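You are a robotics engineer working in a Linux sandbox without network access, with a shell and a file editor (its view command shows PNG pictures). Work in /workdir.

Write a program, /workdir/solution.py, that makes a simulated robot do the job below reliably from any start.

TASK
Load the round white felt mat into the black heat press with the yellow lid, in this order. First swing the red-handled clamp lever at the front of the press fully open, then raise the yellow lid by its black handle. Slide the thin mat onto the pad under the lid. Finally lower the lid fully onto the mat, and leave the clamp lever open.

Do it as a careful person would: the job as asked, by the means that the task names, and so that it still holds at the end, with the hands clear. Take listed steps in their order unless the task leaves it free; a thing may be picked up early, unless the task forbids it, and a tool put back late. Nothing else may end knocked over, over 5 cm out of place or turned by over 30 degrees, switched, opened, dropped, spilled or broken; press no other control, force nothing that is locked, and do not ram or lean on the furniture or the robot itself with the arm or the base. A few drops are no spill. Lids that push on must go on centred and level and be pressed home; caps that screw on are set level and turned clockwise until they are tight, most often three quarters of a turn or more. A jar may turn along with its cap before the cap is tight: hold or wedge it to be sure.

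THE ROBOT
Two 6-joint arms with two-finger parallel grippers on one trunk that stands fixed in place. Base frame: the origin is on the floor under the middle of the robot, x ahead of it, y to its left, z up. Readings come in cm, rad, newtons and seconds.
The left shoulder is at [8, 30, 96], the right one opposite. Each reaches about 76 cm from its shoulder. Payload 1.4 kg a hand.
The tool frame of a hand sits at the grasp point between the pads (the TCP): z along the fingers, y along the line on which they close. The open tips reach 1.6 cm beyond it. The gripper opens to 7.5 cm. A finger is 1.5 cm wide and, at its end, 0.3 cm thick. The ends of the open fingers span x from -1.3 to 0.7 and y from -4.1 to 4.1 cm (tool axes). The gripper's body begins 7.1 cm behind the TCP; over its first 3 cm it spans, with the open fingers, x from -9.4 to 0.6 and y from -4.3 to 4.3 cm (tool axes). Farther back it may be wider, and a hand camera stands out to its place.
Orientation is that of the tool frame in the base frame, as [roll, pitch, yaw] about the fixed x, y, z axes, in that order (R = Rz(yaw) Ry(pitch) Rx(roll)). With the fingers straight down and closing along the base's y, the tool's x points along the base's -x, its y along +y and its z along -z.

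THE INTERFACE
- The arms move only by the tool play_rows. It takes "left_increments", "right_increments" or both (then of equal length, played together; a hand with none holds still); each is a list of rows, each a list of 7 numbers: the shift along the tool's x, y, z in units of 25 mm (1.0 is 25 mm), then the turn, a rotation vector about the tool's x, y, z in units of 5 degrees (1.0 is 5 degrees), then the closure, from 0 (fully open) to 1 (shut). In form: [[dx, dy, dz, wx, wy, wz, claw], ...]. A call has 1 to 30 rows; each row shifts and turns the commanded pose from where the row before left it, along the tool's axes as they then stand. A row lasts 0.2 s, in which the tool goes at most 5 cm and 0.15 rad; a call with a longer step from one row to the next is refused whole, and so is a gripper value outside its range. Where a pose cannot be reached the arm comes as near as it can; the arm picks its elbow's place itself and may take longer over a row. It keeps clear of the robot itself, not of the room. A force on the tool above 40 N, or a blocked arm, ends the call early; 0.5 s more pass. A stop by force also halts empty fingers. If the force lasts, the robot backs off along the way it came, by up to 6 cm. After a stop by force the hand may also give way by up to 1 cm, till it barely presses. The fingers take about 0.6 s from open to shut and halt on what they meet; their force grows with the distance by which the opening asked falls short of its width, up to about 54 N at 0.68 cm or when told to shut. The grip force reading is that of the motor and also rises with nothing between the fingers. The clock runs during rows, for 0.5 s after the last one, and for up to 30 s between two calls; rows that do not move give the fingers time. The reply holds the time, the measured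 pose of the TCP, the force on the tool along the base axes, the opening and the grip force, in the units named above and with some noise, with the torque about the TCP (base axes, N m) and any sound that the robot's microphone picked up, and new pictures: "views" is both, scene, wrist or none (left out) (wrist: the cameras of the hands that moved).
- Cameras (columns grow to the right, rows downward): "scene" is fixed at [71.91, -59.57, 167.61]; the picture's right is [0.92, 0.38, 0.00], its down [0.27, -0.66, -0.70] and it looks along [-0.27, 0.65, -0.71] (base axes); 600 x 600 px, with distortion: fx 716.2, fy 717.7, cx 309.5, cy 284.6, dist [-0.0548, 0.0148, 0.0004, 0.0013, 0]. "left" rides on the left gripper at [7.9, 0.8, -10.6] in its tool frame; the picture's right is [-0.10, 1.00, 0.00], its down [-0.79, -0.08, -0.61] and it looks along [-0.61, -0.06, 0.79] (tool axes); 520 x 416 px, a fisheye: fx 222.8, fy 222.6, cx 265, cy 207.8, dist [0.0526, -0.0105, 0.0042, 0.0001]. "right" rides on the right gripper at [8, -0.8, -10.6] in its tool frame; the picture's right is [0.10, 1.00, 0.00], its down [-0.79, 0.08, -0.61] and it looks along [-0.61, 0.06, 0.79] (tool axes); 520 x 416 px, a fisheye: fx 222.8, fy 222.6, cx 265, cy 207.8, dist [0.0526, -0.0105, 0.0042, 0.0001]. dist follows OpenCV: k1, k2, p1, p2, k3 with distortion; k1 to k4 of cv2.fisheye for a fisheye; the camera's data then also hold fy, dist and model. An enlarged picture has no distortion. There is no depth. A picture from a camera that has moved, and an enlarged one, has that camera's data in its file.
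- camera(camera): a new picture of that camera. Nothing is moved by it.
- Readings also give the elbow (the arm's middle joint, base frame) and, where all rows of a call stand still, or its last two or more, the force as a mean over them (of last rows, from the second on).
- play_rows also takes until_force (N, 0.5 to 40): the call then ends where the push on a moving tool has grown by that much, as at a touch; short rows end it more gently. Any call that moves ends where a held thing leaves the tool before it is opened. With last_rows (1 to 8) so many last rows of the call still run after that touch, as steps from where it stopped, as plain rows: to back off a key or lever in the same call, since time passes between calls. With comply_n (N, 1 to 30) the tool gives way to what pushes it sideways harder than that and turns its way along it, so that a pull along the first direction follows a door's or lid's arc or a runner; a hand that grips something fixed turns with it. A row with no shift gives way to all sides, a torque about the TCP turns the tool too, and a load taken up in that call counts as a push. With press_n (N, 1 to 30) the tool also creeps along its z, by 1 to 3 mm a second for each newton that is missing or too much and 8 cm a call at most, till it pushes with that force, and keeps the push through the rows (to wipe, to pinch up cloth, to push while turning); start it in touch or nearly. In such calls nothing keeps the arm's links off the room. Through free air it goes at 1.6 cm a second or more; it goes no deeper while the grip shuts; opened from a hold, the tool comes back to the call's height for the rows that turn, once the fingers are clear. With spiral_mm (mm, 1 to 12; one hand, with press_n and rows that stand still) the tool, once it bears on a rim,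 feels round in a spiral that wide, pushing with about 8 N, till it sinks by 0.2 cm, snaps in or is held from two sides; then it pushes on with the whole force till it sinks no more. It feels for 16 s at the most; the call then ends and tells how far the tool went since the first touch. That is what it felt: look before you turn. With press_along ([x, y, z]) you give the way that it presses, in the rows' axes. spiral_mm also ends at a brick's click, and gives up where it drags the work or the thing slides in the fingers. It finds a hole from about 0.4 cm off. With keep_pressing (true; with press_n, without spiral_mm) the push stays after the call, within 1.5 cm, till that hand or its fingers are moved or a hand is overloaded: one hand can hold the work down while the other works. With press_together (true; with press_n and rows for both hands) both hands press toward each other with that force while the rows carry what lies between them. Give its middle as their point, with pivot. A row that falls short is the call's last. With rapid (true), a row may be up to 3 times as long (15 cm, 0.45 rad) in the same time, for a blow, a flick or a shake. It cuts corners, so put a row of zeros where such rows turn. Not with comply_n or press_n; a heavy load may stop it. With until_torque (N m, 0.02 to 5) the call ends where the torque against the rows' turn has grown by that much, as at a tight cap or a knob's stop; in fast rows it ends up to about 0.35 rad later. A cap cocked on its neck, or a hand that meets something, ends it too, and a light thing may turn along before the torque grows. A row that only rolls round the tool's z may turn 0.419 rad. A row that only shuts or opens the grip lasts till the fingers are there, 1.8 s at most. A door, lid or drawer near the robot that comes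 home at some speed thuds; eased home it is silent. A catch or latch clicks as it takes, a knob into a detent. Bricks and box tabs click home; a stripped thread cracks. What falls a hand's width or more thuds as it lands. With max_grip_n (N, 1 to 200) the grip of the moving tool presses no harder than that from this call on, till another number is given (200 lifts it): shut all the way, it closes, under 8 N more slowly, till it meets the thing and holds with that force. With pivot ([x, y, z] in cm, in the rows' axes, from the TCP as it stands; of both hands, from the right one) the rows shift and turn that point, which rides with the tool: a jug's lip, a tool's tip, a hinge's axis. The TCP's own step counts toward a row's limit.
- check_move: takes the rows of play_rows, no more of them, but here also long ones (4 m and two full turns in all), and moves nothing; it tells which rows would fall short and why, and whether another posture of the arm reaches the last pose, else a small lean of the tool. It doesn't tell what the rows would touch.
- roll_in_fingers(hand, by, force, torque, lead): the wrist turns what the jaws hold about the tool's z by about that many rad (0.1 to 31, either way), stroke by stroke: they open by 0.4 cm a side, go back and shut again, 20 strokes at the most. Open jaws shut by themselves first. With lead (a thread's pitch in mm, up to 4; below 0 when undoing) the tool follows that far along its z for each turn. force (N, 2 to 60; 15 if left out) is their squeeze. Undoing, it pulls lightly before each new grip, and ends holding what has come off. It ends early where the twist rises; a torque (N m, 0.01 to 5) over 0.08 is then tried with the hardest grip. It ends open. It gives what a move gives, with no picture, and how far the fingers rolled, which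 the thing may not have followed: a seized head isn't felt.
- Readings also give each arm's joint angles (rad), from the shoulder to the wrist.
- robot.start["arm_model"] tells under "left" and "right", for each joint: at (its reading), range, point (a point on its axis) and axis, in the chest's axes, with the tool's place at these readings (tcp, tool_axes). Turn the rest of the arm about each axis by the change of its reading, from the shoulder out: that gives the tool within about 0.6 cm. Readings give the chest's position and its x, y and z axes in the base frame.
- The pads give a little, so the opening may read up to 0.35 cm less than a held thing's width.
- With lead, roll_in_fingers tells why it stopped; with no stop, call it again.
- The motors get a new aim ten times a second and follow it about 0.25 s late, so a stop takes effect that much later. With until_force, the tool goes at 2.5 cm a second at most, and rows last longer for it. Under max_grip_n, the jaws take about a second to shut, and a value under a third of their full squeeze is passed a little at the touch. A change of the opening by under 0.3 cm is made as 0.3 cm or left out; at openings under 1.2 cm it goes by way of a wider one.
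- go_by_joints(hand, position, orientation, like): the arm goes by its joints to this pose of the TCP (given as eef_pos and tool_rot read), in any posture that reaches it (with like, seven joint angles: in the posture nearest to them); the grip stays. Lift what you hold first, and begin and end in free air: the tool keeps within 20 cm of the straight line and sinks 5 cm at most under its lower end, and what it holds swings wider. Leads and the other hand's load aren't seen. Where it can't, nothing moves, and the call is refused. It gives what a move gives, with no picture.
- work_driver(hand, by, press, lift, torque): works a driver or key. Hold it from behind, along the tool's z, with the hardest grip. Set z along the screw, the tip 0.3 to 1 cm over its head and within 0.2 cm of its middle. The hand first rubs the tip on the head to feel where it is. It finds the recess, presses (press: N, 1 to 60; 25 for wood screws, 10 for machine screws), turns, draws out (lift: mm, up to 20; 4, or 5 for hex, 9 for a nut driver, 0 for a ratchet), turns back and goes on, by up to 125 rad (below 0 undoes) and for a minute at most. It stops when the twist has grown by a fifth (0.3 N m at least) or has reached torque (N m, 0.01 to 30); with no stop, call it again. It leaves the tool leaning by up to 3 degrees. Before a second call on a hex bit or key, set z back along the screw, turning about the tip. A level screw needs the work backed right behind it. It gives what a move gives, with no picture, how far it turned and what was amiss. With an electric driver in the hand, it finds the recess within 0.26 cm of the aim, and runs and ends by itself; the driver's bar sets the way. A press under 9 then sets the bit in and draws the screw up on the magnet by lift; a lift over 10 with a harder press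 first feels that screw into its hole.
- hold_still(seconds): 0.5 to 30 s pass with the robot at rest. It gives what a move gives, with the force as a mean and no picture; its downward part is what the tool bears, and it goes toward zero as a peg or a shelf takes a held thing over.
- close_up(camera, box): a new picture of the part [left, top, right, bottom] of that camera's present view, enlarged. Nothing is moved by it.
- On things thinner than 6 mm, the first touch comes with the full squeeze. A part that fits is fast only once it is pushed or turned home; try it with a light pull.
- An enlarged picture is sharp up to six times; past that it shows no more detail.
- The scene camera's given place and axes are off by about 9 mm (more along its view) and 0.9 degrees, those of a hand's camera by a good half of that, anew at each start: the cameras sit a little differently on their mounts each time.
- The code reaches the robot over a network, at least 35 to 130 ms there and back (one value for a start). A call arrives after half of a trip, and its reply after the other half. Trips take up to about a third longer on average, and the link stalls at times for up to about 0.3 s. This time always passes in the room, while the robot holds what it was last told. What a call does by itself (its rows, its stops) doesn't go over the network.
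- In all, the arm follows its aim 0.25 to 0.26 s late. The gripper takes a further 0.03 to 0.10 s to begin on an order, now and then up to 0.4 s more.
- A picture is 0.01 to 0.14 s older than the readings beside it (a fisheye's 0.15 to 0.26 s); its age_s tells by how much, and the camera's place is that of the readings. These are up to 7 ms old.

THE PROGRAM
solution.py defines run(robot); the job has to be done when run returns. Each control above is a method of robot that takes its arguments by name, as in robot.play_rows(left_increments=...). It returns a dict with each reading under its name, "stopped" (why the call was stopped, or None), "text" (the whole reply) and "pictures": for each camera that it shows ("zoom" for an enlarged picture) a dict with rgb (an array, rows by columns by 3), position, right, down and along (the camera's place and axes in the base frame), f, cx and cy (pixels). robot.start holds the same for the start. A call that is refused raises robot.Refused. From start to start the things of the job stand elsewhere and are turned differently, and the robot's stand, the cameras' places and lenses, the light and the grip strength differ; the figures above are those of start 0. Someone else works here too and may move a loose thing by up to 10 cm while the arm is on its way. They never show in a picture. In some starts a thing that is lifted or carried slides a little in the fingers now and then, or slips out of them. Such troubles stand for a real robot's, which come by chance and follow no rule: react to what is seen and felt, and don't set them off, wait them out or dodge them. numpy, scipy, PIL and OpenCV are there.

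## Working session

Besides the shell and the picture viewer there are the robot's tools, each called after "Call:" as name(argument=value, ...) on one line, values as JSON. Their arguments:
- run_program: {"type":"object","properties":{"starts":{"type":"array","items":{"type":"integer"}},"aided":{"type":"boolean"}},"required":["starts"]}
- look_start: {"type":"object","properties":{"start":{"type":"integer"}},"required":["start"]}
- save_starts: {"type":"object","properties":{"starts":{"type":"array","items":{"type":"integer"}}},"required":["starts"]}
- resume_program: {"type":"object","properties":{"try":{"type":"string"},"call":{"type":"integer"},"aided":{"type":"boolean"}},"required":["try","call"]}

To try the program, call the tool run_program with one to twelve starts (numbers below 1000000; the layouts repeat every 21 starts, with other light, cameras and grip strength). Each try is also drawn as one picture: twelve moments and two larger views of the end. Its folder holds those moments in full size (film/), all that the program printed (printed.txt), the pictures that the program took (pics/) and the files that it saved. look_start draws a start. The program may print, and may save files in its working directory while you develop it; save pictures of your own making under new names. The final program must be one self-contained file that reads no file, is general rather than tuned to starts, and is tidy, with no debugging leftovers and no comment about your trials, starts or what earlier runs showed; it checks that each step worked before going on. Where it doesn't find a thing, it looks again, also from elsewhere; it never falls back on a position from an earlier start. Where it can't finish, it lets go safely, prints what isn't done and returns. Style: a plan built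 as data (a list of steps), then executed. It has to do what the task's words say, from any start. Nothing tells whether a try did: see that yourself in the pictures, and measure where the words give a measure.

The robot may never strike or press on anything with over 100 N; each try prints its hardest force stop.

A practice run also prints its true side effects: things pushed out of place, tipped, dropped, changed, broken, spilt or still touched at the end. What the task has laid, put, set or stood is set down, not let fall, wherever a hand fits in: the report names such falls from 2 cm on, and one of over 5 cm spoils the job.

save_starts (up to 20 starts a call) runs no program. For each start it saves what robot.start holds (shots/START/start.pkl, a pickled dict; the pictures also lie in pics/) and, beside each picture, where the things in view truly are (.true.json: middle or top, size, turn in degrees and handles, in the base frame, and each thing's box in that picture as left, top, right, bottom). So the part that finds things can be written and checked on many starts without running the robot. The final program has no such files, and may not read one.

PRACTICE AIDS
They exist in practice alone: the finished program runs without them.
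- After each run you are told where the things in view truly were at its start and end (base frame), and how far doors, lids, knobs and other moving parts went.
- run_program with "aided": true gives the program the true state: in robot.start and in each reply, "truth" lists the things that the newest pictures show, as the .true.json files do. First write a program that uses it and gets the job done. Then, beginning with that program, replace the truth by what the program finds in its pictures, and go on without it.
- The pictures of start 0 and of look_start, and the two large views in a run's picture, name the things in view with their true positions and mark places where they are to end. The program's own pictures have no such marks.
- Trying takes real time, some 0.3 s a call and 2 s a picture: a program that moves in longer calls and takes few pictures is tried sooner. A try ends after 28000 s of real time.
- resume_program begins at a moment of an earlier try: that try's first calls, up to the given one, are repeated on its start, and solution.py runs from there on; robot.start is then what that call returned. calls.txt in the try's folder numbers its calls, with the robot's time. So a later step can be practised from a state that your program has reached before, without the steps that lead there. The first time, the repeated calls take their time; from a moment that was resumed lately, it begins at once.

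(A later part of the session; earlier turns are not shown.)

```bash
cd /workdir; cat src/p5.py
```

```text
# ---------------------------------------------------------------- the steps

LID_GOAL, LID_ENOUGH, LID_LEAST = 58.0, 53.0, 45.0
LIFT_MOMENT, LOWER_MOMENT = 5.8, -1.2           # N m that move the lid on its stiff hinge
MOST_MOMENT = 7.8                               # N m to which the lift may grow where the lid lags
LIFT_COUPLE = 1.5                               # N m of that which the wrist gives as a twist
RAMP_ROWS, STROKE_ROWS = 5, 25                  # the rows of one call: to build up the push, and to swing the lid
HANDLE_GAP = 5.2
# Grips from the side on an upright of the handle, with the lid shut.
HANDLE_GRIPS = [placing(-depth * Z, heading(-side * azimuth, pitch, 0), np.array([HANDLE_X, side * HANDLE_HALF, height]))
                for side in (1, -1) for azimuth in (60, 68, 52, 45, 75)
                for pitch, height, depth in ((0, 13.4, 1.0), (4, 13.4, 0.8), (8, 13.4, 0.6), (-10, 13.9, 0.5), (-15, 14.2, 0.4))]

FINGERTIP = np.array([0.65, 0.0, 1.6])          # between the corners of the fingers that touch a surface first
DRAW_GAP, DRAW_PRESS = 3.0, 6.0                 # for drawing the mat over the table, in cm and N
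DRAW_HEADINGS = [(azimuth, pitch) for pitch in (68, 55, 45) for azimuth in (0, -20, 20, -40, 40)]
DRAW_SPOTS = np.array([[0, 0, 0], [-2, 0, 0], [-4, 0, 0], [-4, 3, 0], [-4, -3, 0]])
MAT_MOVED = 2.5                                 # a larger difference between two looks is no error of the cameras
DRAW_LAG = 0.6                                  # by which the mat stays behind the fingertips
INSET = 3.9                                     # of the mat's middle from the table's edge, for taking it
RELEASE_GAP = 2.2
PINCH_FORCE = 12.0                              # N while the mat, still on the table, lies aslant in the fingers
MAT_GAPS = 0.1, 0.8                             # between these the fingers hold the mat by its faces
PINCH_DEPTH = 3.6                               # of the upper fingertip within the mat's rim
LIFT_PATH = np.array([[0.7, 0, 3], [2.1, 0, 6], [4.2, 0, 9], [7.0, 0, 12]])
HELD_AT = np.array([-2.0, 0.0, 8.0])            # the mat's middle in the tool frame
CARRY_ROOM = 1.6                                # between the carried mat's lowest point and the pad
LAY_OFFSET = 7.3                                # at most, from the pad's middle to where the mat is let go
NUDGE_PRESS = 2.5                               # N of the fingertips on the pad
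NUDGE_HEADINGS = [(azimuth, pitch) for pitch in (36, 44) for azimuth in range(-70, 71, 10)]
NUDGE_RUN_UP = 1.0
CENTRED, WELL_ON = 0.5, 1.4                     # the miss that is aimed at, and the largest that is accepted
ON_TABLE, AT_EDGE, IN_HAND, ON_PAD, IN_PLACE = range(5)


def hinge_push(poses, moment, couple):
    """The forces and the torque with which a hand in these poses puts a moment on the lid."""
    arms = (stacked(poses)[0] - HINGE) * [1, 0, 1] / 100
    return np.cross(Y, arms) / length(arms)[:, None] ** 2 * (moment - couple), couple * Y


def beyond_pad(places):
    return np.abs(places[..., :2]).max(-1) - PAD_HALF


def nudges(mat, widest):
    """Pushes on the rim of a mat on the pad: its shift, and whether the fingertips stand on the pad or beside it."""
    for way in about(Z, np.arange(-widest, widest + 1, 4)) @ X:
        shifts = np.outer(np.arange(-mat @ way, 0.2, -0.1), way)
        on_pad = beyond_pad(mat - (MAT_RADIUS + NUDGE_RUN_UP) * way) < -0.4
        if not on_pad:
            shifts = shifts[beyond_pad(mat + shifts - MAT_RADIUS * way) > 0.1]
        if len(shifts):
            yield shifts[0], on_pad


def least_miss(mat):
    """How near to the pad's middle the mat comes with one more push at most, which counts a little too."""
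    return min([length(mat)] + [length(mat + shift) + 0.2 for shift, on_pad in nudges(mat, 64) if on_pad])


class Job(Cell):
    """The actions of the job and their checks."""

    def __init__(self, robot):
        super().__init__(robot)
        self.mat = None                         # where its middle was last seen
        self.held = None                        # its middle in the tool frame while it is in the fingers
        self.trail = []                         # the poses by which the hand has brought it
        self.stage = None                       # how far it has come, if that is known
        self.edges = []                         # the table's edge, as each clear view tells it
        self.lift_moment = LIFT_MOMENT
        self.stalled = None                     # the arm whose last stroke hardly moved the lid
        self.covering = False                   # whether the lid has been sent down on the mat
        self.pressed_home = False               # whether the last stroke took the lid all the way down
        self.strokes = self.pushes = 0

    def let_go(self, arm, gap, away):
        arm.relax()
        arm.fingers(gap)
        arm.move(shifted(arm.pose, away))

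    # -- the press

    def search_views(self):
        yield from (View(self.robot.start["pictures"][camera]) for camera in ("scene", "right", "left"))
        for bend in (0.0, 0.6, -0.6):
            for arm in self.arms:
                arm.play_joints(between(arm.joints, REST + [arm.joints[0], 0, 0, 0, bend, 0]))
            yield self.scene()
            yield from (arm.view() for arm in self.arms)

    def locate_press(self):
        self.frame = next(filter(None, map(find_press, self.search_views())), None)
        if self.frame is None:
            raise Trouble("the press is not to be seen")
        for arm in self.arms:
            arm.origin, arm.axes = self.frame
        self.fold_arms()
        for seen in filter(None, [self.survey()] + [self.look(arm) for arm in self.arms]):
            self.note_edge(seen.view)

    def note_edge(self, view):
        """Look for the table's edge in one more view; tells whether any view has shown it."""
        clearness, *line = find_table_edge(view)
        if clearness > 0.45:
            self.edges.append(line)
        return bool(self.edges)

    def edge_at(self, y):
        return np.median([x + slope * y for x, slope in self.edges])

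    def press_is_located(self):
        return self.frame is not None and (bool(self.edges) or any(self.note_edge(seen.view) for seen in self.sightings()))

    def open_lever(self):
        ways = [[(lever_point(angle, 12.5), heading(0, pitch - 0.2 * angle, 0))
                 for angle in np.linspace(self.lever, LEVER_TRAVEL + 10, 15)] for pitch in (50, 40, 60)]
        arm, poses = self.choose([[shifted(way[0], [-4, 0, 5])] + way for way in ways], 2.0, touch=["lever"])
        self.approach(arm, poses[0], FULL_GAP)
        arm.go(poses[1])
        arm.fingers(0, 15)
        if not 1.4 < arm.gap < 2.7:
            raise Trouble("the lever is not in the fingers")
        self.lever = LEVER_TRAVEL
        arm.move(*poses[2:])
        self.let_go(arm, HANDLE_GAP, [-4, 0, 6])

    def lever_is_open(self):
        for seen in self.sightings(measure=True):
            if seen.lever_fit > 0.4:
                self.lever = float(np.clip(seen.lever, 0, LEVER_TRAVEL))
                return self.lever > LEVER_TRAVEL - 4
        return False

    def stroke_end(self, arm, grip, angles, parts):
        """How many of the lid's angles the arm can pass with this grip and then let go, and how well."""
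        poses = [swung(grip, HINGE, angle) for angle in angles]
        joints, slack = arm.solve(poses)
        clear, clear_slack = arm.solve([backed(pose, 5) for pose in poses])
        aims = arm.pushing(poses, *self.lid_push(poses, angles[-1]))
        count, worst, best = 0, 1.0, 0.0
        for i, there in enumerate(parts):
            worst = min(worst, 10 * (slack[i] - JOINT_MARGIN), 10 * arm.chain.slack(aims[i]) - 0.15)
            if worst > 0:
                worst = min(worst, self.room(arm, joints[[i]], HANDLE_GAP, ["handle"], parts=there)[0] - 0.4)
            if worst <= 0:
                break
            if clear_slack[i] > JOINT_MARGIN and self.room(arm, clear[[i]], HANDLE_GAP, parts=there)[0] > 0.5:
                count, best = i + 1, worst
            elif i == 0:
                break
        return count, best

    def lid_push(self, poses, goal):
        return hinge_push(poses, *((self.lift_moment, LIFT_COUPLE) if goal > self.lid else (LOWER_MOMENT, 0.0)))

    def plan_stroke(self, goal):
        """An arm, a grip and the angles through which they take the lid toward the goal."""
        count = min(int(abs(goal - self.lid) / 2) + 4, STROKE_ROWS)
        angles = goal + (self.lid - goal) * np.linspace(1, 0, count) ** (1 if goal > self.lid else 2)     # eased home
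        parts = [press_parts(angle, self.lever) for angle in angles]
        options = []
        for arm, grip in itertools.product(self.arms, HANDLE_GRIPS):
            count, ease = self.stroke_end(arm, grip, angles, parts)
            if count > 1:
                options.append((arm is not self.stalled, count + 4 * min(ease, 0.6), arm, grip, angles[:count]))
        if not options:
            raise Trouble("no hand can take the lid's handle")
        return max(options, key=lambda option: option[:2])[2:]

    def stroke(self, goal):
        """Take the lid toward the goal with one grip; returns the angle that was meant to be reached."""
        arm, grip, angles = self.plan_stroke(goal)
        self.approach(arm, backed(swung(grip, HINGE, self.lid), 5), HANDLE_GAP)
        if goal < LID_LEAST < self.lid:
            self.watch_mat(arm)
        arm.go(swung(grip, HINGE, self.lid))
        arm.fingers(0)
        if not 1.3 < arm.gap < 2.8:
            raise Trouble("the lid's handle is not in the fingers")
        rows = np.linspace(0, len(angles) - 1, len(angles) * (1 if goal > self.lid else 2))         # down at half the speed
        path = [self.lid] * RAMP_ROWS + list(np.interp(rows, range(len(angles)), angles))
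        poses = [swung(grip, HINGE, angle) for angle in path]
        forces, torque = self.lid_push(poses, goal)
        shares = np.minimum(np.arange(1, len(poses) + 1) / (RAMP_ROWS + 1), 1)[:, None]
        aims = arm.pushing(poses, shares * forces, shares * torque)
        self.pressed_home = arm.play_joints(aims, step=4.5) and angles[-1] == 0
        if self.pressed_home:
            arm.play_joints(arm.pushing(poses[-1:], 2.2 * forces[-1:]), step=0.7)
        before, after = swung(grip, HINGE, 0)[0] - HINGE, arm.pose[0] - HINGE
        self.lid = float(np.clip(np.degrees(np.arctan2(after[2], -after[0]) - np.arctan2(before[2], -before[0])), 0, LID_TRAVEL))
        self.stalled = arm if abs(self.lid - angles[0]) < 0.3 * abs(angles[-1] - angles[0]) else None
        self.let_go(arm, HANDLE_GAP, -5 * arm.pose[1][:, 2])
        return angles[-1]

    def lid_angle(self):
        for seen in self.sightings(measure=True):
            if seen.lid_fit > 0.5:
                self.lid = float(np.clip(seen.lid, 0, LID_TRAVEL))
                return self.lid
        raise Trouble("the lid is not to be seen")

    def raise_lid(self):
        self.strokes += 1
        lag = self.stroke(LID_GOAL) - self.lid
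        self.lift_moment = min(self.lift_moment + np.clip(0.15 * lag, -0.3, 0.7), MOST_MOMENT)

    def lid_is_up(self):
        return self.lid_angle() > (LID_ENOUGH if self.strokes < 6 else LID_LEAST)

    def lower_lid(self):
        self.covering = True
        self.stroke(0.0)

    def lid_is_down(self):
        return self.lid_angle() < 1.5 and self.pressed_home

    # -- the mat

    def mat_in(self, view):
        place = find_mat(view, PAD_TOP, np.arange(-9, 10), np.arange(-10, 11), 0.5)
        if place is None:
            place = find_mat(view, 0, np.arange(-26, 16), np.arange(-40, 41), 0.5)
            if place is not None and press_parts(0, 0)[0].distance(place) < MAT_RADIUS - 2:     # it would lie in the base
                return None
        return place

    def locate_mat(self):
        places = (self.mat_in(seen.view) for seen in self.sightings())
        self.mat = next((place for place in places if place is not None), None)
        if self.mat is None:
            raise Trouble("the mat is not to be seen")
        return self.mat

    def mat_nearby(self, view):
        """How far the mat lies, in this view, from where it was last seen."""
        near = np.arange(-12, 13)
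        place = find_mat(view, self.mat[2] - MAT_THICKNESS, self.mat[0] + near, self.mat[1] + near)
        if place is None or length(place - self.mat) > MAT_MOVED:
            raise Trouble("the mat is no longer where it was")
        return place - self.mat

    def watch_mat(self, arm):
        """A last look before the lid covers the mat."""
        for seen in filter(None, (self.look(arm), self.survey())):
            place = self.mat_in(seen.view)
            if place is not None and length(place - self.mat) > MAT_MOVED:
                raise Trouble("the mat is no longer where it was")

    def wipe(self, arm, first, last, press):
        """Press the fingertips down, take them from one pose to the other and lift them."""
        def fingertip():
            return (arm.pose[0] + arm.pose[1] @ FINGERTIP) * [1, 1, 0]

        def push(poses, force):
            if not arm.play_joints(arm.pushing(poses, force), step=0.7):
                raise Trouble("the fingertips do not slide")

        down, way = -press * Z, unit(last[0] - first[0])
        end, lead = last[0] + last[1] @ FINGERTIP, np.zeros(3)
        push([first], down)
        push(glide(first, last, 6), down + 0.4 * press * way)
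        for _ in range(5):
            miss = end * [1, 1, 0] - fingertip()
            if not 0.15 < miss @ way < 4:
                break
            lead = lead + 0.8 * miss
            push([shifted(last, lead)], down + 0.4 * press * way)
        here = placing(FINGERTIP, last[1], fingertip() + end[2] * Z - 0.2 * way)
        push([here, here, shifted(here, 1.5 * Z)], np.outer([1, 0, 0], down))

    def draw_mat(self, goal):
        """Set the fingertips on the mat and draw it over the table till its middle is at the goal."""
        ways = []
        for spot, (azimuth, pitch) in itertools.product(DRAW_SPOTS, DRAW_HEADINGS):
            places = np.array([self.mat, goal + DRAW_LAG * unit(goal - self.mat)]) + spot
            if all(x > self.edge_at(y) + 1.5 for x, y, _ in places):
                first, last = (placing(FINGERTIP, heading(azimuth, pitch, 0), place) for place in places)
                ways.append([backed(first, 7), first, last, backed(shifted(last, 1.5 * Z), 5)])
        arm, (over, first, last, clear) = self.choose(ways, DRAW_GAP, touch=["table"])
        first = shifted(first, self.mat_nearby(self.approach(arm, over, DRAW_GAP)))
        arm.go(shifted(first, 1.0 * Z))
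        self.mat_nearby(arm.view())
        self.wipe(arm, first, last, DRAW_PRESS)
        arm.move(clear)

    def ways_to_pad(self, start, held, side):
        """Ways on which the held mat goes in over the pad from the side, the fingers staying just outside it."""
        for azimuth, pitch, turn in itertools.product((65, 58, 50), (12, 15, 18), (35, 20)):
            outer, inner = (heading(-side * angle, pitch, -90 * side) for angle in (azimuth - turn, azimuth))
            height = PAD_TOP + CARRY_ROOM + MAT_RADIUS * np.sin(np.radians(pitch))
            offset = min(PAD_HALF + 0.6 - side * (inner @ (FINGERTIP - held))[1], LAY_OFFSET)
            outside = placing(held, outer, np.array([-9, side * 23, height]))
            inside = placing(held, inner, np.array([-2, side * offset, height]))
            down = shifted(inside, (BASE_TOP + 1.8 - inside[0][2]) * Z)
            yield offset, glide(start, outside, 5, held) + glide(outside, inside, 5, held) + [down, backed(down, 5)]

    def best_way_to_pad(self, arm, start, held, side):
        rated = [(self.rate(arm, way, RELEASE_GAP, touch=["base", "pad"]), offset, way)
                 for offset, way in self.ways_to_pad(start, held, side)]
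        rate, _, way = max(rated, key=lambda entry: min(entry[0], 1.0) - 0.2 * entry[1])
        return rate, way

    def best_pinch(self, mat):
        """The rating, the arm and the poses for taking a mat that hangs over the table's edge at this place."""
        side, options = np.sign(mat[1]), []
        table = Box("table", [self.edge_at(mat[1]), -100, -TABLE_THICKNESS], [100, 100, 0])
        for arm, pitch, turn in itertools.product(self.arms, (40, 46), (0, 10, 20)):
            hand = heading(side * (turn - 50), pitch, -110 * side)
            upper_tip = np.array([0, 1.25 * np.sign(hand[2, 1]), 1.6])
            pinch = placing(upper_tip, hand, mat - about(Z, side * (turn - 20)) @ X * (MAT_RADIUS - PINCH_DEPTH))
            before = shifted(backed(pinch, 3), 1 * Z)
            poses = [shifted(before, 7 * Z), before, pinch] + [shifted(pinch, step) for step in LIFT_PATH]
            rate = self.rate(arm, poses, FULL_GAP, touch=["table"], table=table)
            if rate > 0:
                rate = min(rate, self.best_way_to_pad(arm, poses[-1], HELD_AT, side)[0], 1.0)
            options.append((rate, arm, poses))
        return max(options, key=lambda option: option[0])

    def draw_mat_to_edge(self):
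        places = [np.array([self.edge_at(y) + INSET, y, MAT_THICKNESS]) for y in np.sign(self.mat[1]) * np.array([24, 23, 26, 29])]
        self.draw_mat(max(places, key=lambda place: self.best_pinch(place)[0]))

    def take_mat(self):
        rate, arm, poses = self.best_pinch(self.mat)
        self.mat_nearby(self.approach(arm, poses[0], FULL_GAP))
        arm.go(poses[1])
        shift = self.mat_nearby(arm.view())
        self.trail = [shifted(pose, shift) for pose in poses[2:]]
        arm.go(self.trail[0], step=1.0)
        self.mat_nearby(arm.view())
        self.held = HELD_AT
        for _ in range(3):
            arm.fingers(0, PINCH_FORCE)
            with contextlib.suppress(Trouble):                  # after a slip the lift goes on if the mat is still there
                if arm.gap > MAT_GAPS[0]:
                    arm.move(*(pose for pose in self.trail if pose[0][2] > arm.pose[0][2] + 1), step=1.0)
                break
        arm.fingers(0)
        if not MAT_GAPS[0] < arm.gap < MAT_GAPS[1]:
            raise Trouble("the mat does not lie flat in the fingers")

    def lay_mat_on_pad(self):
        arm, side = self.arm, np.sign(self.mat[1])

        def best_way():
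            rate, way = self.best_way_to_pad(arm, arm.pose, self.held, side)
            if rate <= 0:
                raise Trouble("the hand cannot bring the mat to the pad")
            return way

        way = best_way()
        self.trail += way[:5]
        arm.go(*way[:5])
        self.look(arm)
        seen = self.survey()
        if seen:
            position, turn = arm.pose
            near = np.arange(-4, 5)
            place = find_mat(seen.view.within(position, turn[:, [2, 0, 1]]), -MAT_THICKNESS, self.held[2] + near, self.held[0] + near)
            self.held = self.held if place is None else place[[1, 2, 0]]
        way = best_way()
        self.trail += way[4:-2]
        arm.go(*way[4:8])
        self.look(arm)
        inside, down, clear = way[-3:]
        arm.go(inside)
        arm.go(shifted(inside, (MAT_THICKNESS - CARRY_ROOM) * Z), step=0.7)
        arm.fingers(RELEASE_GAP)
        self.held = None
        arm.move(down, step=0.7)
        arm.move(clear, shifted(clear, 6 * Z), step=1.0)

    def plan_nudge(self):
        """The arm and the poses for the best push on the mat's rim, and whether the fingertips stand on the pad.

        None if no hand can get at the rim.
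        """
        mat = self.mat * [1, 1, 0]
        corner = 2 * np.array([-1, np.sign(mat[1]), 0])      # from here the pad's corner leaves room for the fingertips

        def cost(nudge):
            shift, on_pad = nudge
            miss = max(least_miss(mat + shift), 0.4) + 0.3 * self.pushes * (not on_pad)
            return miss, not on_pad, length(mat + shift - (0 if on_pad else corner))

        for shift, on_pad in sorted(nudges(mat, 124), key=cost):
            way, height, ways = unit(shift), PAD_TOP if on_pad else PAD_TOP - 0.55, []
            for azimuth, pitch in NUDGE_HEADINGS:
                hand = heading(azimuth, pitch, 0)
                overhang = np.tan(np.radians(pitch)) * (unit(hand[:, 2] * [1, 1, 0]) @ way)
                if 0 < overhang < 0.75:
                    touch = mat - MAT_RADIUS * way + height * Z
                    ahead = 0.2 + overhang * (PAD_TOP + MAT_THICKNESS - height)
                    first = placing(FINGERTIP, hand, touch - (NUDGE_RUN_UP + (not on_pad)) * way)
                    last = placing(FINGERTIP, hand, touch + shift - ahead * way)
                    ways.append([shifted(backed(first, 5), 3 * Z), first, last, shifted(backed(last, 5), 3 * Z - way)])
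            with contextlib.suppress(Trouble):
                return (*self.choose(ways, 0, touch=["pad", "base"]), on_pad)
        return None

    def centre_mat(self):
        nudge = self.plan_nudge()
        if nudge is None:
            raise Trouble("no hand can get at the mat's rim")
        arm, (over, first, last, clear), on_pad = nudge
        self.pushes += 1
        self.mat_nearby(self.approach(arm, over, 0))
        if on_pad:
            arm.go(shifted(first, 0.8 * Z))
            self.wipe(arm, first, last, NUDGE_PRESS)
        else:
            arm.go(first)
            for pose in glide(first, last, int(length(last[0] - first[0]) / 1.8) + 1):
                arm.move(pose, step=0.7)
                arm.settle(pose, rounds=1)
            arm.move(shifted(last, unit(first[0] - last[0])), step=0.7)
        arm.move(clear)

    def inspect_mat(self):
        if self.covering and self.lid < LID_LEAST:
            return IN_PLACE
        if self.held is not None and self.arm.gap > MAT_GAPS[0]:
            return IN_HAND
        self.held = None
        x, y, z = self.locate_mat()
        if z > 1:
            miss = np.hypot(x, y)
            as_near_as_can_be = miss < WELL_ON and (miss < CENTRED + 0.1 * self.pushes or self.plan_nudge() is None)
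            return IN_PLACE if as_near_as_can_be else ON_PAD
        overhangs = abs(x - self.edge_at(y) - INSET) < 1.0 and abs(y) > BASE_HALF + MAT_RADIUS + 0.5
        return AT_EDGE if overhangs and self.best_pinch(self.mat)[0] > 0 else ON_TABLE

    def mat_has_come(self, stage):
        if self.stage is None:
            self.stage = self.inspect_mat()
        return self.stage >= stage

    # -- the end, and what to do after trouble

    def fold_arms(self):
        for arm in self.arms:
            self.park(arm)

    def arms_are_folded(self):
        return all(arm.folded for arm in self.arms)

    def recover(self):
        """Stop pushing, let go of the press and get the hand away from what it is close to."""
        arm = self.arm
        arm.relax()
        if self.held is not None and arm.gap > MAT_GAPS[1]:
            self.put_mat_back()
        if self.frame is None or (self.held is not None and arm.gap > MAT_GAPS[0]):
            return
        if arm.asked_gap == 0 and arm.gap > MAT_GAPS[1]:
            arm.fingers(HANDLE_GAP)
        ways = [shifted(backed(arm.pose, back), up * Z) for back, up in ((0, 0), (4, 0), (4, 3), (0, 4))]
        arm.move(max(ways, key=lambda pose: self.rate(arm, [pose], arm.gap)))

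    def put_mat_back(self):
        """Take a mat that is still in the fingers back the way it came, and let go of it there."""
        arm, held, self.held = self.arm, self.held, None
        if held is not None and arm.gap > MAT_GAPS[0]:
            nearest = np.argmin([length(pose[0] - arm.pose[0]) for pose in self.trail])
            arm.fingers(0, PINCH_FORCE / 2)
            with contextlib.suppress(Trouble):
                arm.move(*self.trail[nearest::-1], step=1.0)
            self.let_go(arm, FULL_GAP, 1 * Z - 4 * arm.pose[1][:, 2])
```

```bash
cd /workdir; cat src/p6.py; cat src/p2.py; cat dev/tail.py
```

```text
# ---------------------------------------------------------------- the plan

# A step acts until its check passes, `tries` times at most.  After each act the checks go on from
# the step that lies `back` places earlier, so that a mat that has moved or slipped is fetched anew.
Step = namedtuple("Step", "name act check tries back")

PLAN = [
    Step("find the press and the table's edge", Job.locate_press, Job.press_is_located, 2, 0),
    Step("open the clamp lever", Job.open_lever, Job.lever_is_open, 4, 0),
    Step("raise the lid", Job.raise_lid, Job.lid_is_up, 8, 0),
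    Step("draw the mat to the table's edge", Job.draw_mat_to_edge, lambda job: job.mat_has_come(AT_EDGE), 12, 0),
    Step("take the mat", Job.take_mat, lambda job: job.mat_has_come(IN_HAND), 8, 1),
    Step("lay the mat on the pad", Job.lay_mat_on_pad, lambda job: job.mat_has_come(ON_PAD), 6, 2),
    Step("slide the mat to the middle of the pad", Job.centre_mat, lambda job: job.mat_has_come(IN_PLACE), 9, 3),
    Step("lower the lid", Job.lower_lid, Job.lid_is_down, 7, 4),
    Step("take the hands away", Job.fold_arms, Job.arms_are_folded, 3, 0),
]


def attempt(job, action):
    """The action's result; after trouble the hand is made safe and the result is False."""
    troubles = (Trouble, job.robot.Refused)
    try:
        return action(job)
    except troubles as trouble:
        print(f"trouble: {trouble}")
        with contextlib.suppress(*troubles):
            job.recover()
        return False


def execute(job, plan):
    """Work through the plan; returns the steps that are left undone."""
    tries, index = Counter(), 0
    while index < len(plan):
        step = plan[index]
        if attempt(job, step.check):
            index += 1
        elif tries[step.name] == step.tries:
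            break
        else:
            print(step.name)
            tries[step.name] += 1
            attempt(job, step.act)
            job.stage = None
            index -= step.back
    return plan[index:]


def run(robot):
    job = Job(robot)
    undone = execute(job, PLAN)
    if undone:
        attempt(job, Job.put_mat_back)
        attempt(job, Job.fold_arms)
        print("not done:", "; ".join(step.name for step in undone))
    else:
        print("done: the mat lies on the pad, the lid is down and the clamp lever is open")

# ---------------------------------------------------------------- seeing

FIELDS = ("yellow", "red", "dark", "pale")

# Outline points with their tangents, the normals along which a colour field falls, and that field.
Edges = namedtuple("Edges", "points tangents normals field")


class View:
    """A picture with its camera; `fields` tells how yellow, red, dark and pale each pixel is."""

    def __init__(self, picture):
        self.eye = np.array(picture["position"], float)
        self.axes = orthonormal(np.column_stack([picture[key] for key in ("right", "down", "along")]))
        self.focal = np.array([picture["f"], picture.get("fy", picture["f"])])
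        self.middle = np.array([picture["cx"], picture["cy"]])
        self.fisheye = picture.get("model") == "fisheye"
        self.lens = np.append(picture.get("dist", []), np.zeros(5))[:5]
        red, green, blue = cv2.GaussianBlur(picture["rgb"].astype(np.float32), (0, 0), 0.7).transpose(2, 0, 1)
        level = np.maximum(np.maximum(red, green), blue) + 40
        self.fields = np.array([(np.minimum(red, 1.2 * green) - blue) / level, (red - 1.25 * green) / level,
                                np.log(300 / level) / 2, 2 * blue / (level - 10)])
        self.clear = np.zeros(level.shape, np.uint8)
        self.clear[4:-4, 4:-4] = 1
        if self.fisheye:
            rows, columns = np.indices(level.shape)
            self.clear[np.hypot(rows - rows.mean(), columns - columns.mean()) > 0.47 * level.shape[1]] = 0

    def hide(self, points):
        """Leave out the part of the picture that a body with these corners covers."""
        outline = cv2.convexHull(self.project(points).round().astype(np.int32))
        cv2.fillConvexPoly(self.clear, outline, 0)
        cv2.polylines(self.clear, [outline], True, 0, 5)

    def placed(self, eye, axes):
        view = copy.copy(self)
        view.eye, view.axes = eye, axes
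        return view

    def within(self, origin, axes):
        """The same view, told in the frame that has this origin and these axes."""
        return self.placed((self.eye - origin) @ axes, axes.T @ self.axes)

    def distort(self, xy):
        square = (xy ** 2).sum(-1, keepdims=True)
        if self.fisheye:
            return xy * np.polyval(np.append(self.lens[3::-1], 1), square)
        k1, k2, p1, p2, k3 = self.lens
        return xy * (np.polyval([k3, k2, k1, 1], square) + 2 * (xy @ [p2, p1])[..., None]) + square * [p2, p1]

    def project(self, points):
        local = (points - self.eye) @ self.axes
        if self.fisheye:
            xy = unit(local[..., :2]) * np.arctan2(length(local[..., :2]), local[..., 2])[..., None]
        else:
            xy = np.clip(local[..., :2] / np.maximum(local[..., 2:], 1e-3), -1.5, 1.5)
        return self.distort(xy) * self.focal + self.middle

    def ray(self, pixel):
        xy = goal = (pixel - self.middle) / self.focal
        for _ in range(6):
            xy = xy + goal - self.distort(xy)
        return self.axes @ np.append(xy, length(xy) / np.tan(length(xy) + 1e-9) if self.fisheye else 1)

    def shows(self, pixels):
        return map_coordinates(self.clear, [pixels[..., 1], pixels[..., 0]], order=0) > 0

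    def sample(self, field, pixels):
        where = np.broadcast_arrays(field, pixels[..., 1], pixels[..., 0])
        return map_coordinates(self.fields, where, order=1, mode="nearest")

    def contrast(self, edges, points, spread):
        """How well the edges show when put at these points; several sets of points may be given at once."""
        step = edges.normals * spread / self.focal[0] * length(points - self.eye)[..., None]
        inner, outer = self.project(points - step), self.project(points + step)
        fall = self.sample(edges.field, inner) - self.sample(edges.field, outer)
        return (np.clip(fall, -0.1, 0.2) * (self.shows(inner) & self.shows(outer))).mean(-1) / 0.2

    def search(self, field, pixels, across, reach):
        """Where along each normal the field falls, in pixels, and how much that is to be trusted."""
        steps = np.arange(-reach - 3, reach + 3.1, 0.5)
        line = pixels[:, None] + steps[:, None] * across[:, None]
        beside = across[:, None, ::-1] * [1.2, -1.2]
        profile = sum(self.sample(field[:, None], line + side * beside) for side in (-1, 0, 1)) / 3
        fall, steps = -8 * gaussian_filter1d(profile, 2, axis=1, order=1)[:, 5:-5], steps[6:-6]
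        before, here, after = fall[:, :-2], fall[:, 1:-1], fall[:, 2:]
        score = (np.minimum(here, 0.3) + 0.1 * here) * (1 - 0.4 * (steps / reach) ** 2)
        score[(here < before) | (here < after)] = 0
        best = np.arange(len(pixels)), score.argmax(1)
        fine = (before[best] - after[best]) / (2 * (before[best] - 2 * here[best] + after[best]) - 1e-9)
        return steps[best[1]] + 0.5 * np.clip(fine, -0.5, 0.5), np.clip((score[best] - 0.04) / 0.1, 0, 1)

    def align(self, edges, move, spread, reaches, values=None):
        """Fit the values for which move(values, points) lays the edges on the picture.

        `spread` tells how far from zero each value is likely to be.  Returns the values, a mask of
        the points that were matched and one of those that lie in the picture.
        """
        spread = np.array(spread, float)
        values = np.zeros(len(spread)) if values is None else values
        for reach in reaches:
            pixels = self.project(move(values, edges.points))
            along, out = (self.project(move(values, edges.points + 0.05 * way)) - pixels
                          for way in (edges.tangents, edges.normals))
            across = unit(along[:, ::-1] * [-1, 1])
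            across *= np.sign((across * out).sum(1))[:, None]
            offset, trust = self.search(edges.field, pixels, across, reach)
            shown = self.shows(pixels)
            slopes = np.column_stack([((self.project(move(values + step, edges.points)) - pixels) * across).sum(1)
                                      for step in 1e-3 * np.diag(spread)]) / (1e-3 * spread)
            change = np.zeros(len(spread))
            for scale in np.maximum(reach / np.array([1, 2, 4, 6, 6]), 0.6):
                weight = shown * trust / (1 + ((offset - slopes @ change) / scale) ** 2) ** 2 / 2
                change = np.linalg.solve(slopes.T @ (slopes * weight[:, None]) + np.diag(spread ** -2),
                                         slopes.T @ (weight * offset) - values / spread ** 2)
            values = values + change
        return values, shown & (trust > 0.3) & (np.abs(offset - slopes @ change) < 1.3), shown


def press_edges(eye, lid, lever):
    """The outlines of the press that show from the eye, and the moving group that each belongs to."""
    parts = press_parts(lid, lever)
    rims = {index: part.rims(eye) for index, part in enumerate(parts) if part.colour}
    points, tangents, normals = (np.vstack(arrays) for arrays in zip(*rims.values()))
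    owner = np.concatenate([np.full(len(rim[0]), index) for index, rim in rims.items()])
    step = 0.012 * length(points - eye)[:, None] ** 0.8 * normals
    inner, outer = (np.argmin([part.depth(eye, unit(side - eye)) for part in parts] + [np.full(len(side), 1e9)], 0)
                    for side in (points - step, points + step))
    colours = np.array([part.colour or "metal" for part in parts] + ["room"])
    field, sign = np.zeros(len(points), int), np.zeros(len(points))
    seen = (inner == owner) & (colours[inner] != colours[outer])
    for colour in ("dark", "red", "yellow"):
        for side, way in ((inner, 1), (outer, -1)):
            chosen = seen & (colours[side] == colour) & ((colour != "dark") | (colours[outer] != "metal"))
            field[chosen], sign[chosen] = FIELDS.index(colour), way
    keep = sign != 0
    groups = np.array([part.group for part in parts])[owner[keep]]
    return Edges(points[keep], tangents[keep], (normals * sign[:, None])[keep], field[keep]), groups


# A view placed in the press frame, the angles that it shows and the share of each group's outline that fits.
Sighting = namedtuple("Sighting", "view lid lever fit lid_fit lever_fit")


def fit_press(view, lid, lever, swing=0.0, play=0.1, doubt=2.0):
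    """Correct a view, given roughly in the press frame, and the angles of the lid and the lever.

    The camera may be turned by as much as `swing` and off its place by about `doubt`; the angles
    may be off by about `play`.
    """
    rough, values = view, np.zeros(8)

    def move(values, points):
        points = points.copy()
        for group, pivot, angle in (("lid", HINGE, values[6]), ("lever", LEVER_PIVOT, -values[7])):
            points[groups == group] = (points[groups == group] - pivot) @ about(Y, angle).T + pivot
        return (points - rough.eye - values[:3]) @ rotation(values[3:6]) + rough.eye

    if swing:
        edges, _ = press_edges(view.eye, lid, lever)
        count = int(np.radians(swing) * view.focal[0] / 5.8)
        tilts = np.arange(-count, count + 1) * 5.8 / view.focal[0]
        turns = grid(tilts, tilts, [0]) @ view.axes.T
        values[3:6] = turns[view.contrast(edges, (edges.points - view.eye) @ rotation(turns) + view.eye, 5).argmax()]
    for reaches in ((12, 8), (5, 3, 2)):
        edges, groups = press_edges(view.eye, lid, lever)
        values, matched, shown = rough.align(edges, move, [doubt] * 3 + [doubt / 20] * 3 + [play] * 2, reaches, values)
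        view = rough.placed(rough.eye + values[:3], rotation(values[3:6]) @ rough.axes)
        lid, lever, values[6:] = lid + values[6], lever + values[7], 0
    shares = [matched[chosen].sum() / max(shown[chosen].sum(), least) for chosen, least in
              ((shown, 120), (groups == "lid", 40), (groups == "lever", 10))]
    return Sighting(view, lid, lever, *shares)


def find_press(view):
    """The origin and axes of the shut press in the view's own frame, or None."""
    yellow, red, dark, pale = view.fields
    masks = {"yellow": np.clip((yellow - 0.22) / 0.12, 0, 1), "red": np.clip((red - 0.2) / 0.12, 0, 1),
             "dark": np.clip((dark - 0.2) / 0.15, 0, 1) * (yellow < 0.15) * (red < 0.05),
             "pale": np.clip((pale - 1.2) / 0.15, 0, 1) * (dark < 0.3)}
    label, grip = np.array([-2.5, 0, 11.3]), lever_point(0, 11.2)
    patches = [("yellow", grid([-5.5, 0.5, 4, 8], [-8.5, -5.5, 5.5, 8.5], [11.3]), 2.0),
               ("pale", label + grid([-1, 1], [-3, 0, 3], [0]), 1.0),
               ("red", np.array([lever_point(0, radius) for radius in (9.5, 11.2, 13)]), 1.0),
               ("dark", grid([HANDLE_X], [-6, -3, 0, 3, 6], [17.2]), 0.7),
               ("dark", np.vstack([grid([4, 8, 12], [0], [12.7]), grid([17], [-4, 0, 4], [15.8])]), 1.0)]
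    amid_yellow = cv2.morphologyEx(masks["yellow"], cv2.MORPH_CLOSE, np.ones((35, 35)))
    headings = about(Z, np.arange(0, 360, 5))
    guesses = []
    for mask, anchor in ((masks["red"], grip), (masks["pale"] * amid_yellow, label)):
        _, _, stats, centres = cv2.connectedComponentsWithStats((mask > 0.6).astype(np.uint8))
        for centre in centres[(stats[:, 4] > 40) & (stats[:, 4] < 4000)]:
            ray = view.ray(centre)
            for height in np.arange(55.0, 111.0, 2.5) if ray[2] < -0.1 else ():
                origins = view.eye + ray * (height + anchor[2] - view.eye[2]) / ray[2] - headings @ anchor
                score = 0
                for colour, points, weight in patches:
                    pixels = view.project(origins[:, None] + points @ headings.transpose(0, 2, 1))
                    score = score + weight * map_coordinates(masks[colour], pixels.T[::-1], order=1).mean(0)
                guesses.append((score.max(), origins[score.argmax()], headings[score.argmax()]))
    best, found = 0.45, None
    for score, origin, axes in sorted(guesses, key=lambda guess: -guess[0])[:8]:
        seen = fit_press(view.within(origin, axes), 0, 0)
        axes = view.axes @ seen.view.axes.T
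        if score > 3.3 and axes[2, 2] > 0.99 and seen.fit > best:
            upright = about(Z, np.degrees(np.arctan2(axes[1, 0] - axes[0, 1], axes[0, 0] + axes[1, 1])))
            best, found = seen.fit, (view.eye - axes @ seen.view.eye, upright)
    return found


def find_mat(view, height, xs, ys, share=0.35):
    """The middle of the mat, if it lies flat at this height near one of the given places; else None.

    At least this share of its rim has to show, with white inside it.
    """
    rim = circle(1, 72)
    edges = Edges(MAT_RADIUS * rim, np.cross(Z, rim), rim, np.full(len(rim), FIELDS.index("pale")))
    places = grid(xs, ys, [height + MAT_THICKNESS / 2])
    inside = view.project(places[:, None] + circle(MAT_RADIUS / 2, 8))
    bright = (view.sample(FIELDS.index("dark"), inside) < 0.35).mean(1) > 0.3
    scale = view.focal[0] / length(view.eye - places)                   # pixels a cm
    breadth = 2 * MAT_RADIUS * scale * np.abs(unit(view.eye - places)[:, 2])
    scores = view.contrast(edges, edges.points + places[:, None], 1.2 * scale[:, None, None]) * bright * (breadth > 8)
    if scores.max() <= 0 or breadth[scores.argmax()] < 22:
        return None
    place = places[scores.argmax()]
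    upper = np.sign(((edges.points + place - view.eye) * rim).sum(1) * (view.eye - place)[2])   # the far rim shows its top
    edges = edges._replace(points=edges.points + np.outer(upper, MAT_THICKNESS / 2 * Z))
    shift, matched, _ = view.align(edges, lambda values, points: points + place + values, [2, 2, 0.15], (14, 10, 6, 3))
    if matched.mean() < share or abs(shift[2]) > 1.5 or view.contrast(edges, edges.points + place + shift, 3) < 0.2:
        return None
    inside = view.project(place + shift + (MAT_RADIUS - 1.2) * rim[matched])
    whiteness = view.sample(FIELDS.index("pale"), inside) - view.sample(FIELDS.index("dark"), inside)
    return np.append((place + shift)[:2], height + MAT_THICKNESS) if np.median(whiteness) > 0.97 else None


def find_table_edge(view):
    """The table's edge before the press: how clearly it shows, its x where y is 0 and its slope dx/dy."""
    ys = np.arange(-20.0, 42.0, 2.0)
    edges = Edges(None, None, np.tile(X, (len(ys), 1)), np.full(len(ys), FIELDS.index("dark")))
    lines = grid(np.arange(-40, -15.5, 0.1), np.arange(-0.2, 0.201, 0.005))
    upper = (lines[:, :1] + lines[:, 1:] * ys)[..., None] * X + ys[:, None] * Y
    lower = upper - TABLE_THICKNESS * Z * (upper[..., :1] > view.eye[0])        # it shows from the front only
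    scores = sum(view.contrast(edges, points, spread) for points in (upper, lower) for spread in (0.5, 1.5)) / 2
    return (scores.max(), *lines[scores.argmax()])


# The outer and the inner outline of a finger as its camera sees them; y counts from the finger's inner face.
FINGER_OUTLINES = (([[0.65, 0.16, 1.68], [0.77, 0.63, -1.47], [1.0, 2.0, -5.44], [1.11, 1.92, -6.98]], 1),
                   ([[0.2, 0.0, 1.53], [-0.84, 0.0, 1.23], [-4.74, 0.0, -4.64]], -1))
HAND_OUTLINE = np.vstack([grid([-0.3, -3], [-4.3, 4.3], [-7.1, -8.1]), grid([-1.5], [-2, 2], [-13, -18])])


def fit_mount(view, gap):
    """Correct a hand camera's view, given in its tool frame, by the open fingers; also the share that fits."""
    rows = []
    for side, (corners, outward) in itertools.product((-1, 1), FINGER_OUTLINES):
        corners = (np.array(corners) + gap / 2 * Y) * [1, side, 1]
        for a, b in zip(corners, corners[1:]):
            count = int(length(b - a) / 0.3) + 2
            rows += [(a + (b - a) * (i + 0.5) / count, unit(b - a), side * outward * Y) for i in range(count)]
    edges = Edges(*np.array(rows).transpose(1, 0, 2), np.full(len(rows), FIELDS.index("dark")))
    shifts = grid(*[np.arange(-1.5, 1.51, 0.15)] * 3)
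    shift = shifts[view.contrast(edges, edges.points + shifts[:, None], 2.5).argmax()]
    values, matched, _ = view.align(
        edges, lambda values, points: (points - view.eye) @ rotation(values[3:]).T + view.eye + values[:3],
        [0.5] * 3 + [0.004] * 3, (5, 3, 2), np.append(shift, [0, 0, 0]))
    turn = rotation(values[3:])
    return view.within(view.eye - turn @ view.eye + values[:3], turn), matched.mean()



# ======== DEV TAIL
import functools, pickle, traceback, builtins
LOG = open('log.txt', 'w')
def print(*a):
    builtins.print(*a, file=LOG, flush=True)
    if str(a[0]).startswith(('trouble', 'done', 'not done')): builtins.print(*a)
np.set_printoptions(precision=2, suppress=True, linewidth=200)
class Spy:
    def __init__(s, robot):
        s.r = robot; s.start = robot.start; s.Refused = robot.Refused; s.T = {}; s.t = 0; s.n = 0; s.last = None; s.fr = None; s.upd(robot.start); s.fmax = 0
        if 'arm_model' not in s.start: s.start = dict(s.start, **START0)
    def upd(s, r):
        for t in r.get('truth', []) or []: s.T[t['name']] = t
        s.t = r.get('time_s', s.t); s.last = r
    def __getattr__(s, k):
        f = getattr(s.r, k)
        def g(**kw):
            r = f(**kw); s.n += 1; s.upd(r)
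            if r.get('stopped'): print('   !! STOP call', s.n, str(r['stopped'])[:160])
            for line in r['text'].split('\n'):
                if k != 'check_move' and not line.startswith(('time_s', 'left_', 'right_', 'chest', 'stops so far', 'stopped')) and 'picture' not in line and 'joints allow' not in line and line.strip() not in ('', 'taken'): print('   !! NOTE call', s.n, line[:200])
            if r.get('sound'): print('   sound', r['sound'])
            for sd in ('left', 'right'):
                if sd + '_increments' in kw and k == 'play_rows': s.fmax = max(s.fmax, float(np.linalg.norm(r[sd + '_force'])))
            return r
        return g
    def frame(s):
        h = s.T['heat press']; a = np.radians(h['yaw'] + 90); u = np.array([np.cos(a), np.sin(a), 0])
        o = np.array(h['centre']) - 3 * u; o[2] = h['foot_top_z'][0]
        return o, np.column_stack([u, np.cross(Z, u), Z])
    def truth(s):
        if 'heat press' not in s.T: return ''
        if s.fr is None: s.fr = s.frame()
        o, F = s.fr; g = lambda n, k: s.T.get(n, {}).get(k); m = g('felt slipmat', 'centre')
        return f"TRUE lever={g('heat press clamp lever','now')} lid={g('heat press lid','now')} mat={None if m is None else ((np.array(m)-o)@F).round(1)} tilt={g('felt slipmat','tilt')}"
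VERBOSE = 1
def wrap(cls, name, after):
    f = getattr(cls, name)
    @functools.wraps(f)
    def g(self, *a, **k):
        r = f(self, *a, **k); after(self, r, *a); return r
    setattr(cls, name, g)
def att(R):
    z = R[:, 2]; return '(%d,%d)' % (round(np.degrees(np.arctan2(z[1], z[0]))), round(np.degrees(-np.arcsin(z[2]))))
def after_look(j, r, arm, *k):
    if VERBOSE or r is None: print(f'  look c{j.robot.n} {arm.side[0]} {arm.pose[0].round(1)}{att(arm.pose[1])}', None if r is None else 'fit %.2f %.2f %.2f lid %.1f lever %.1f' % (*r[3:], r.lid, r.lever), 'org', arm.origin.round(1), 'tw', np.degrees(rotation_vector(arm.twist)).round(1))
def after_survey(j, r, *k):
    if VERBOSE or r is None: print(f'  survey c{j.robot.n}', None if r is None else 'fit %.2f %.2f %.2f lid %.1f lever %.1f' % (*r[3:], r.lid, r.lever))
wrap(Cell, 'look', after_look); wrap(Cell, 'survey', after_survey)
wrap(Job, 'locate_mat', lambda j, r: print('  mat', r, j.robot.truth()))
wrap(Job, 'mat_nearby', lambda j, r, arm: VERBOSE and print('  near', j.mat + r, j.robot.truth()))
wrap(Job, 'plan_stroke', lambda j, r, goal: print('  stroke', r[0].side, att(r[1][1]), r[2][[0, -1]]))
tipof = lambda p: (p[0] + p[1] @ FINGERTIP).round(1)
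wrap(Job, 'plan_nudge', lambda j, r: r and print('  nudge', r[0].side, att(r[1][1][1]), tipof(r[1][1]), tipof(r[1][2]), 'pad' if r[2] else 'outside'))
wrap(Job, 'wipe', lambda j, r, arm, first, last, press: VERBOSE and print('  wiped to', tipof(arm.pose), 'for', tipof(last)))
wrap(Arm, 'fingers', lambda a, r, *k: VERBOSE and print(f'  fingers c{a.robot.n} {k} gap {a.gap} at {a.pose[0]}'))
_attempt = attempt
def attempt(job, action):
    job.robot.fmax = 0
    r = _attempt(job, action)
    if r is None: print(f'  -> c{job.robot.n} t={job.robot.t} Fmax={job.robot.fmax:.0f} lid={job.lid:.1f} held={job.held}')
    elif action.__name__ != '<lambda>': print('  check', action.__name__, r, f'lid={job.lid:.1f} lever={job.lever:.1f}', job.robot.truth())
    return r
_run = run
FIRST, LAST = 0, 99
def run(robot):
    robot = Spy(robot)
    if FIRST == 0 and LAST == 99: return _run(robot)
    if FIRST: 
        robot.start = dict(robot.start, pictures={c: robot.camera(camera=c)['pictures'][c] for c in ('left', 'right', 'scene')})
    job = Job(robot)
    if FIRST: resume(job)
    print(execute(job, [st if FIRST <= i else st._replace(check=lambda j: True) for i, st in enumerate(PLAN[:LAST])]))
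START0={'arm_model': {'left': {'at': [0.00559, 0.13509, 0.0, 2.06315, 0.94021, 1.57725, -0.00367], 'range': [[-2.58309, 3.01942], [-1.53589, 2.05949], [0.0, 0.0], [0.03491, 3.05433], [-1.53589, 1.53589], [0.03491, 3.10669], [-2.05949, 2.05949]], 'point': [[6.0, 30.0, -4.09], [8.0, 29.99, 0.0], [8.0, 29.99, 0.0], [11.56, 29.97, 26.16], [34.91, 29.83, 16.63], [38.89, 29.82, 9.25], [34.95, 29.86, 5.7]], 'axis': [[0.0, 0.0, -1.0], [0.0056, 1.0, 0.0], [0.0, 0.0, 0.0], [0.0056, 1.0, 0.0], [0.0056, 1.0, 0.0], [1.0, -0.0056, 0.0031], [-0.0031, -0.0064, 1.0]], 'slides': [False, False, False, False, False, False, False], 'tcp': [30.59, 29.98, -7.41], 'tool_axes': [[-1.0, 0.0093, -0.0031], [0.0093, 0.9999, 0.0064], [0.0031, 0.0064, -1.0]]}, 'right': {'at': [0.00471, 0.46461, 0.0, 1.62839, 1.04632, 1.57795, -0.00541], 'range': [[-2.58309, 3.01942], [-1.53589, 2.05949], [0.0, 0.0], [0.03491, 3.05433], [-1.53589, 1.53589], [0.03491, 3.10669], [-2.05949, 2.05949]], 'point': [[6.0, -30.0, -4.09], [8.0, -29.99, 0.0], [8.0, -29.99, 0.0], [19.83, -29.93, 23.6], [44.06, -29.82, 16.58], [48.02, -29.8, 9.19], [44.08, -29.84, 5.65]], 'axis': [[0.0, 0.0, 1.0], [-0.0047, 1.0, 0.0], [0.0, 0.0, 0.0], [-0.0047, 1.0, 0.0], [-0.0047, 1.0, 0.0], [-1.0, -0.0047, -0.0022], [0.0022, -0.0071, -1.0]], 'slides': [False, False, False, False, False, False, False], 'tcp': [39.71, -29.98, -7.46], 'tool_axes': [[-0.9999, -0.0102, -0.0021], [-0.0102, 0.9999, -0.0071], [0.0022, -0.0071, -1.0]]}}, 'chest axes': [[1.0, 0.0, 0.0], [0.0, 1.0, 0.0], [0.0, 0.0, 1.0]], 'chest position': [-0.0, -0.01, 95.99]}

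def resume(job):
    robot = job.robot; o, F = FRAME
    job.frame = np.array(o, float), np.array(F, float)
    T = robot.T; job.lid = T['heat press lid']['now']; job.lever = 65.
    if 'heat press' not in T: robot.fr = job.frame
    for a in job.arms:
        a.origin, a.axes = job.frame; a.asked_gap = a.gap
        if MOUNTS.get(a.side): a.mount = tuple(np.array(x) for x in MOUNTS[a.side]); a.mount_fit = 1
    job.look(job.arm); job.edges = [(-21.9, 0)]
c45 = np.sqrt(.5); F45 = [[c45, -c45, 0], [c45, c45, 0], [0, 0, 1]]
FR = {'A': ([67.18, -7.82, 80], F45), 'B': ([70.7, -4.25, 80], F45), 'C': ([67.18, -0.72, 80], F45), 'D': ([52, -53, 80], np.eye(3))}
MOUNTS = {}
wrap(Job, 'press_is_located', lambda j, r: print('  edge', np.array(j.edges).tolist(), j.edges and j.edge_at(24)))
wrap(Job, 'raise_lid', lambda j, r: print('  moment %.2f' % j.lift_moment))
_lp = Job.press_is_located
wrap(Job, 'lid_angle', lambda j, r: pickle.dump({a.side: [x.tolist() for x in a.mount] for a in j.arms}, open('mounts.pkl', 'wb')))
```

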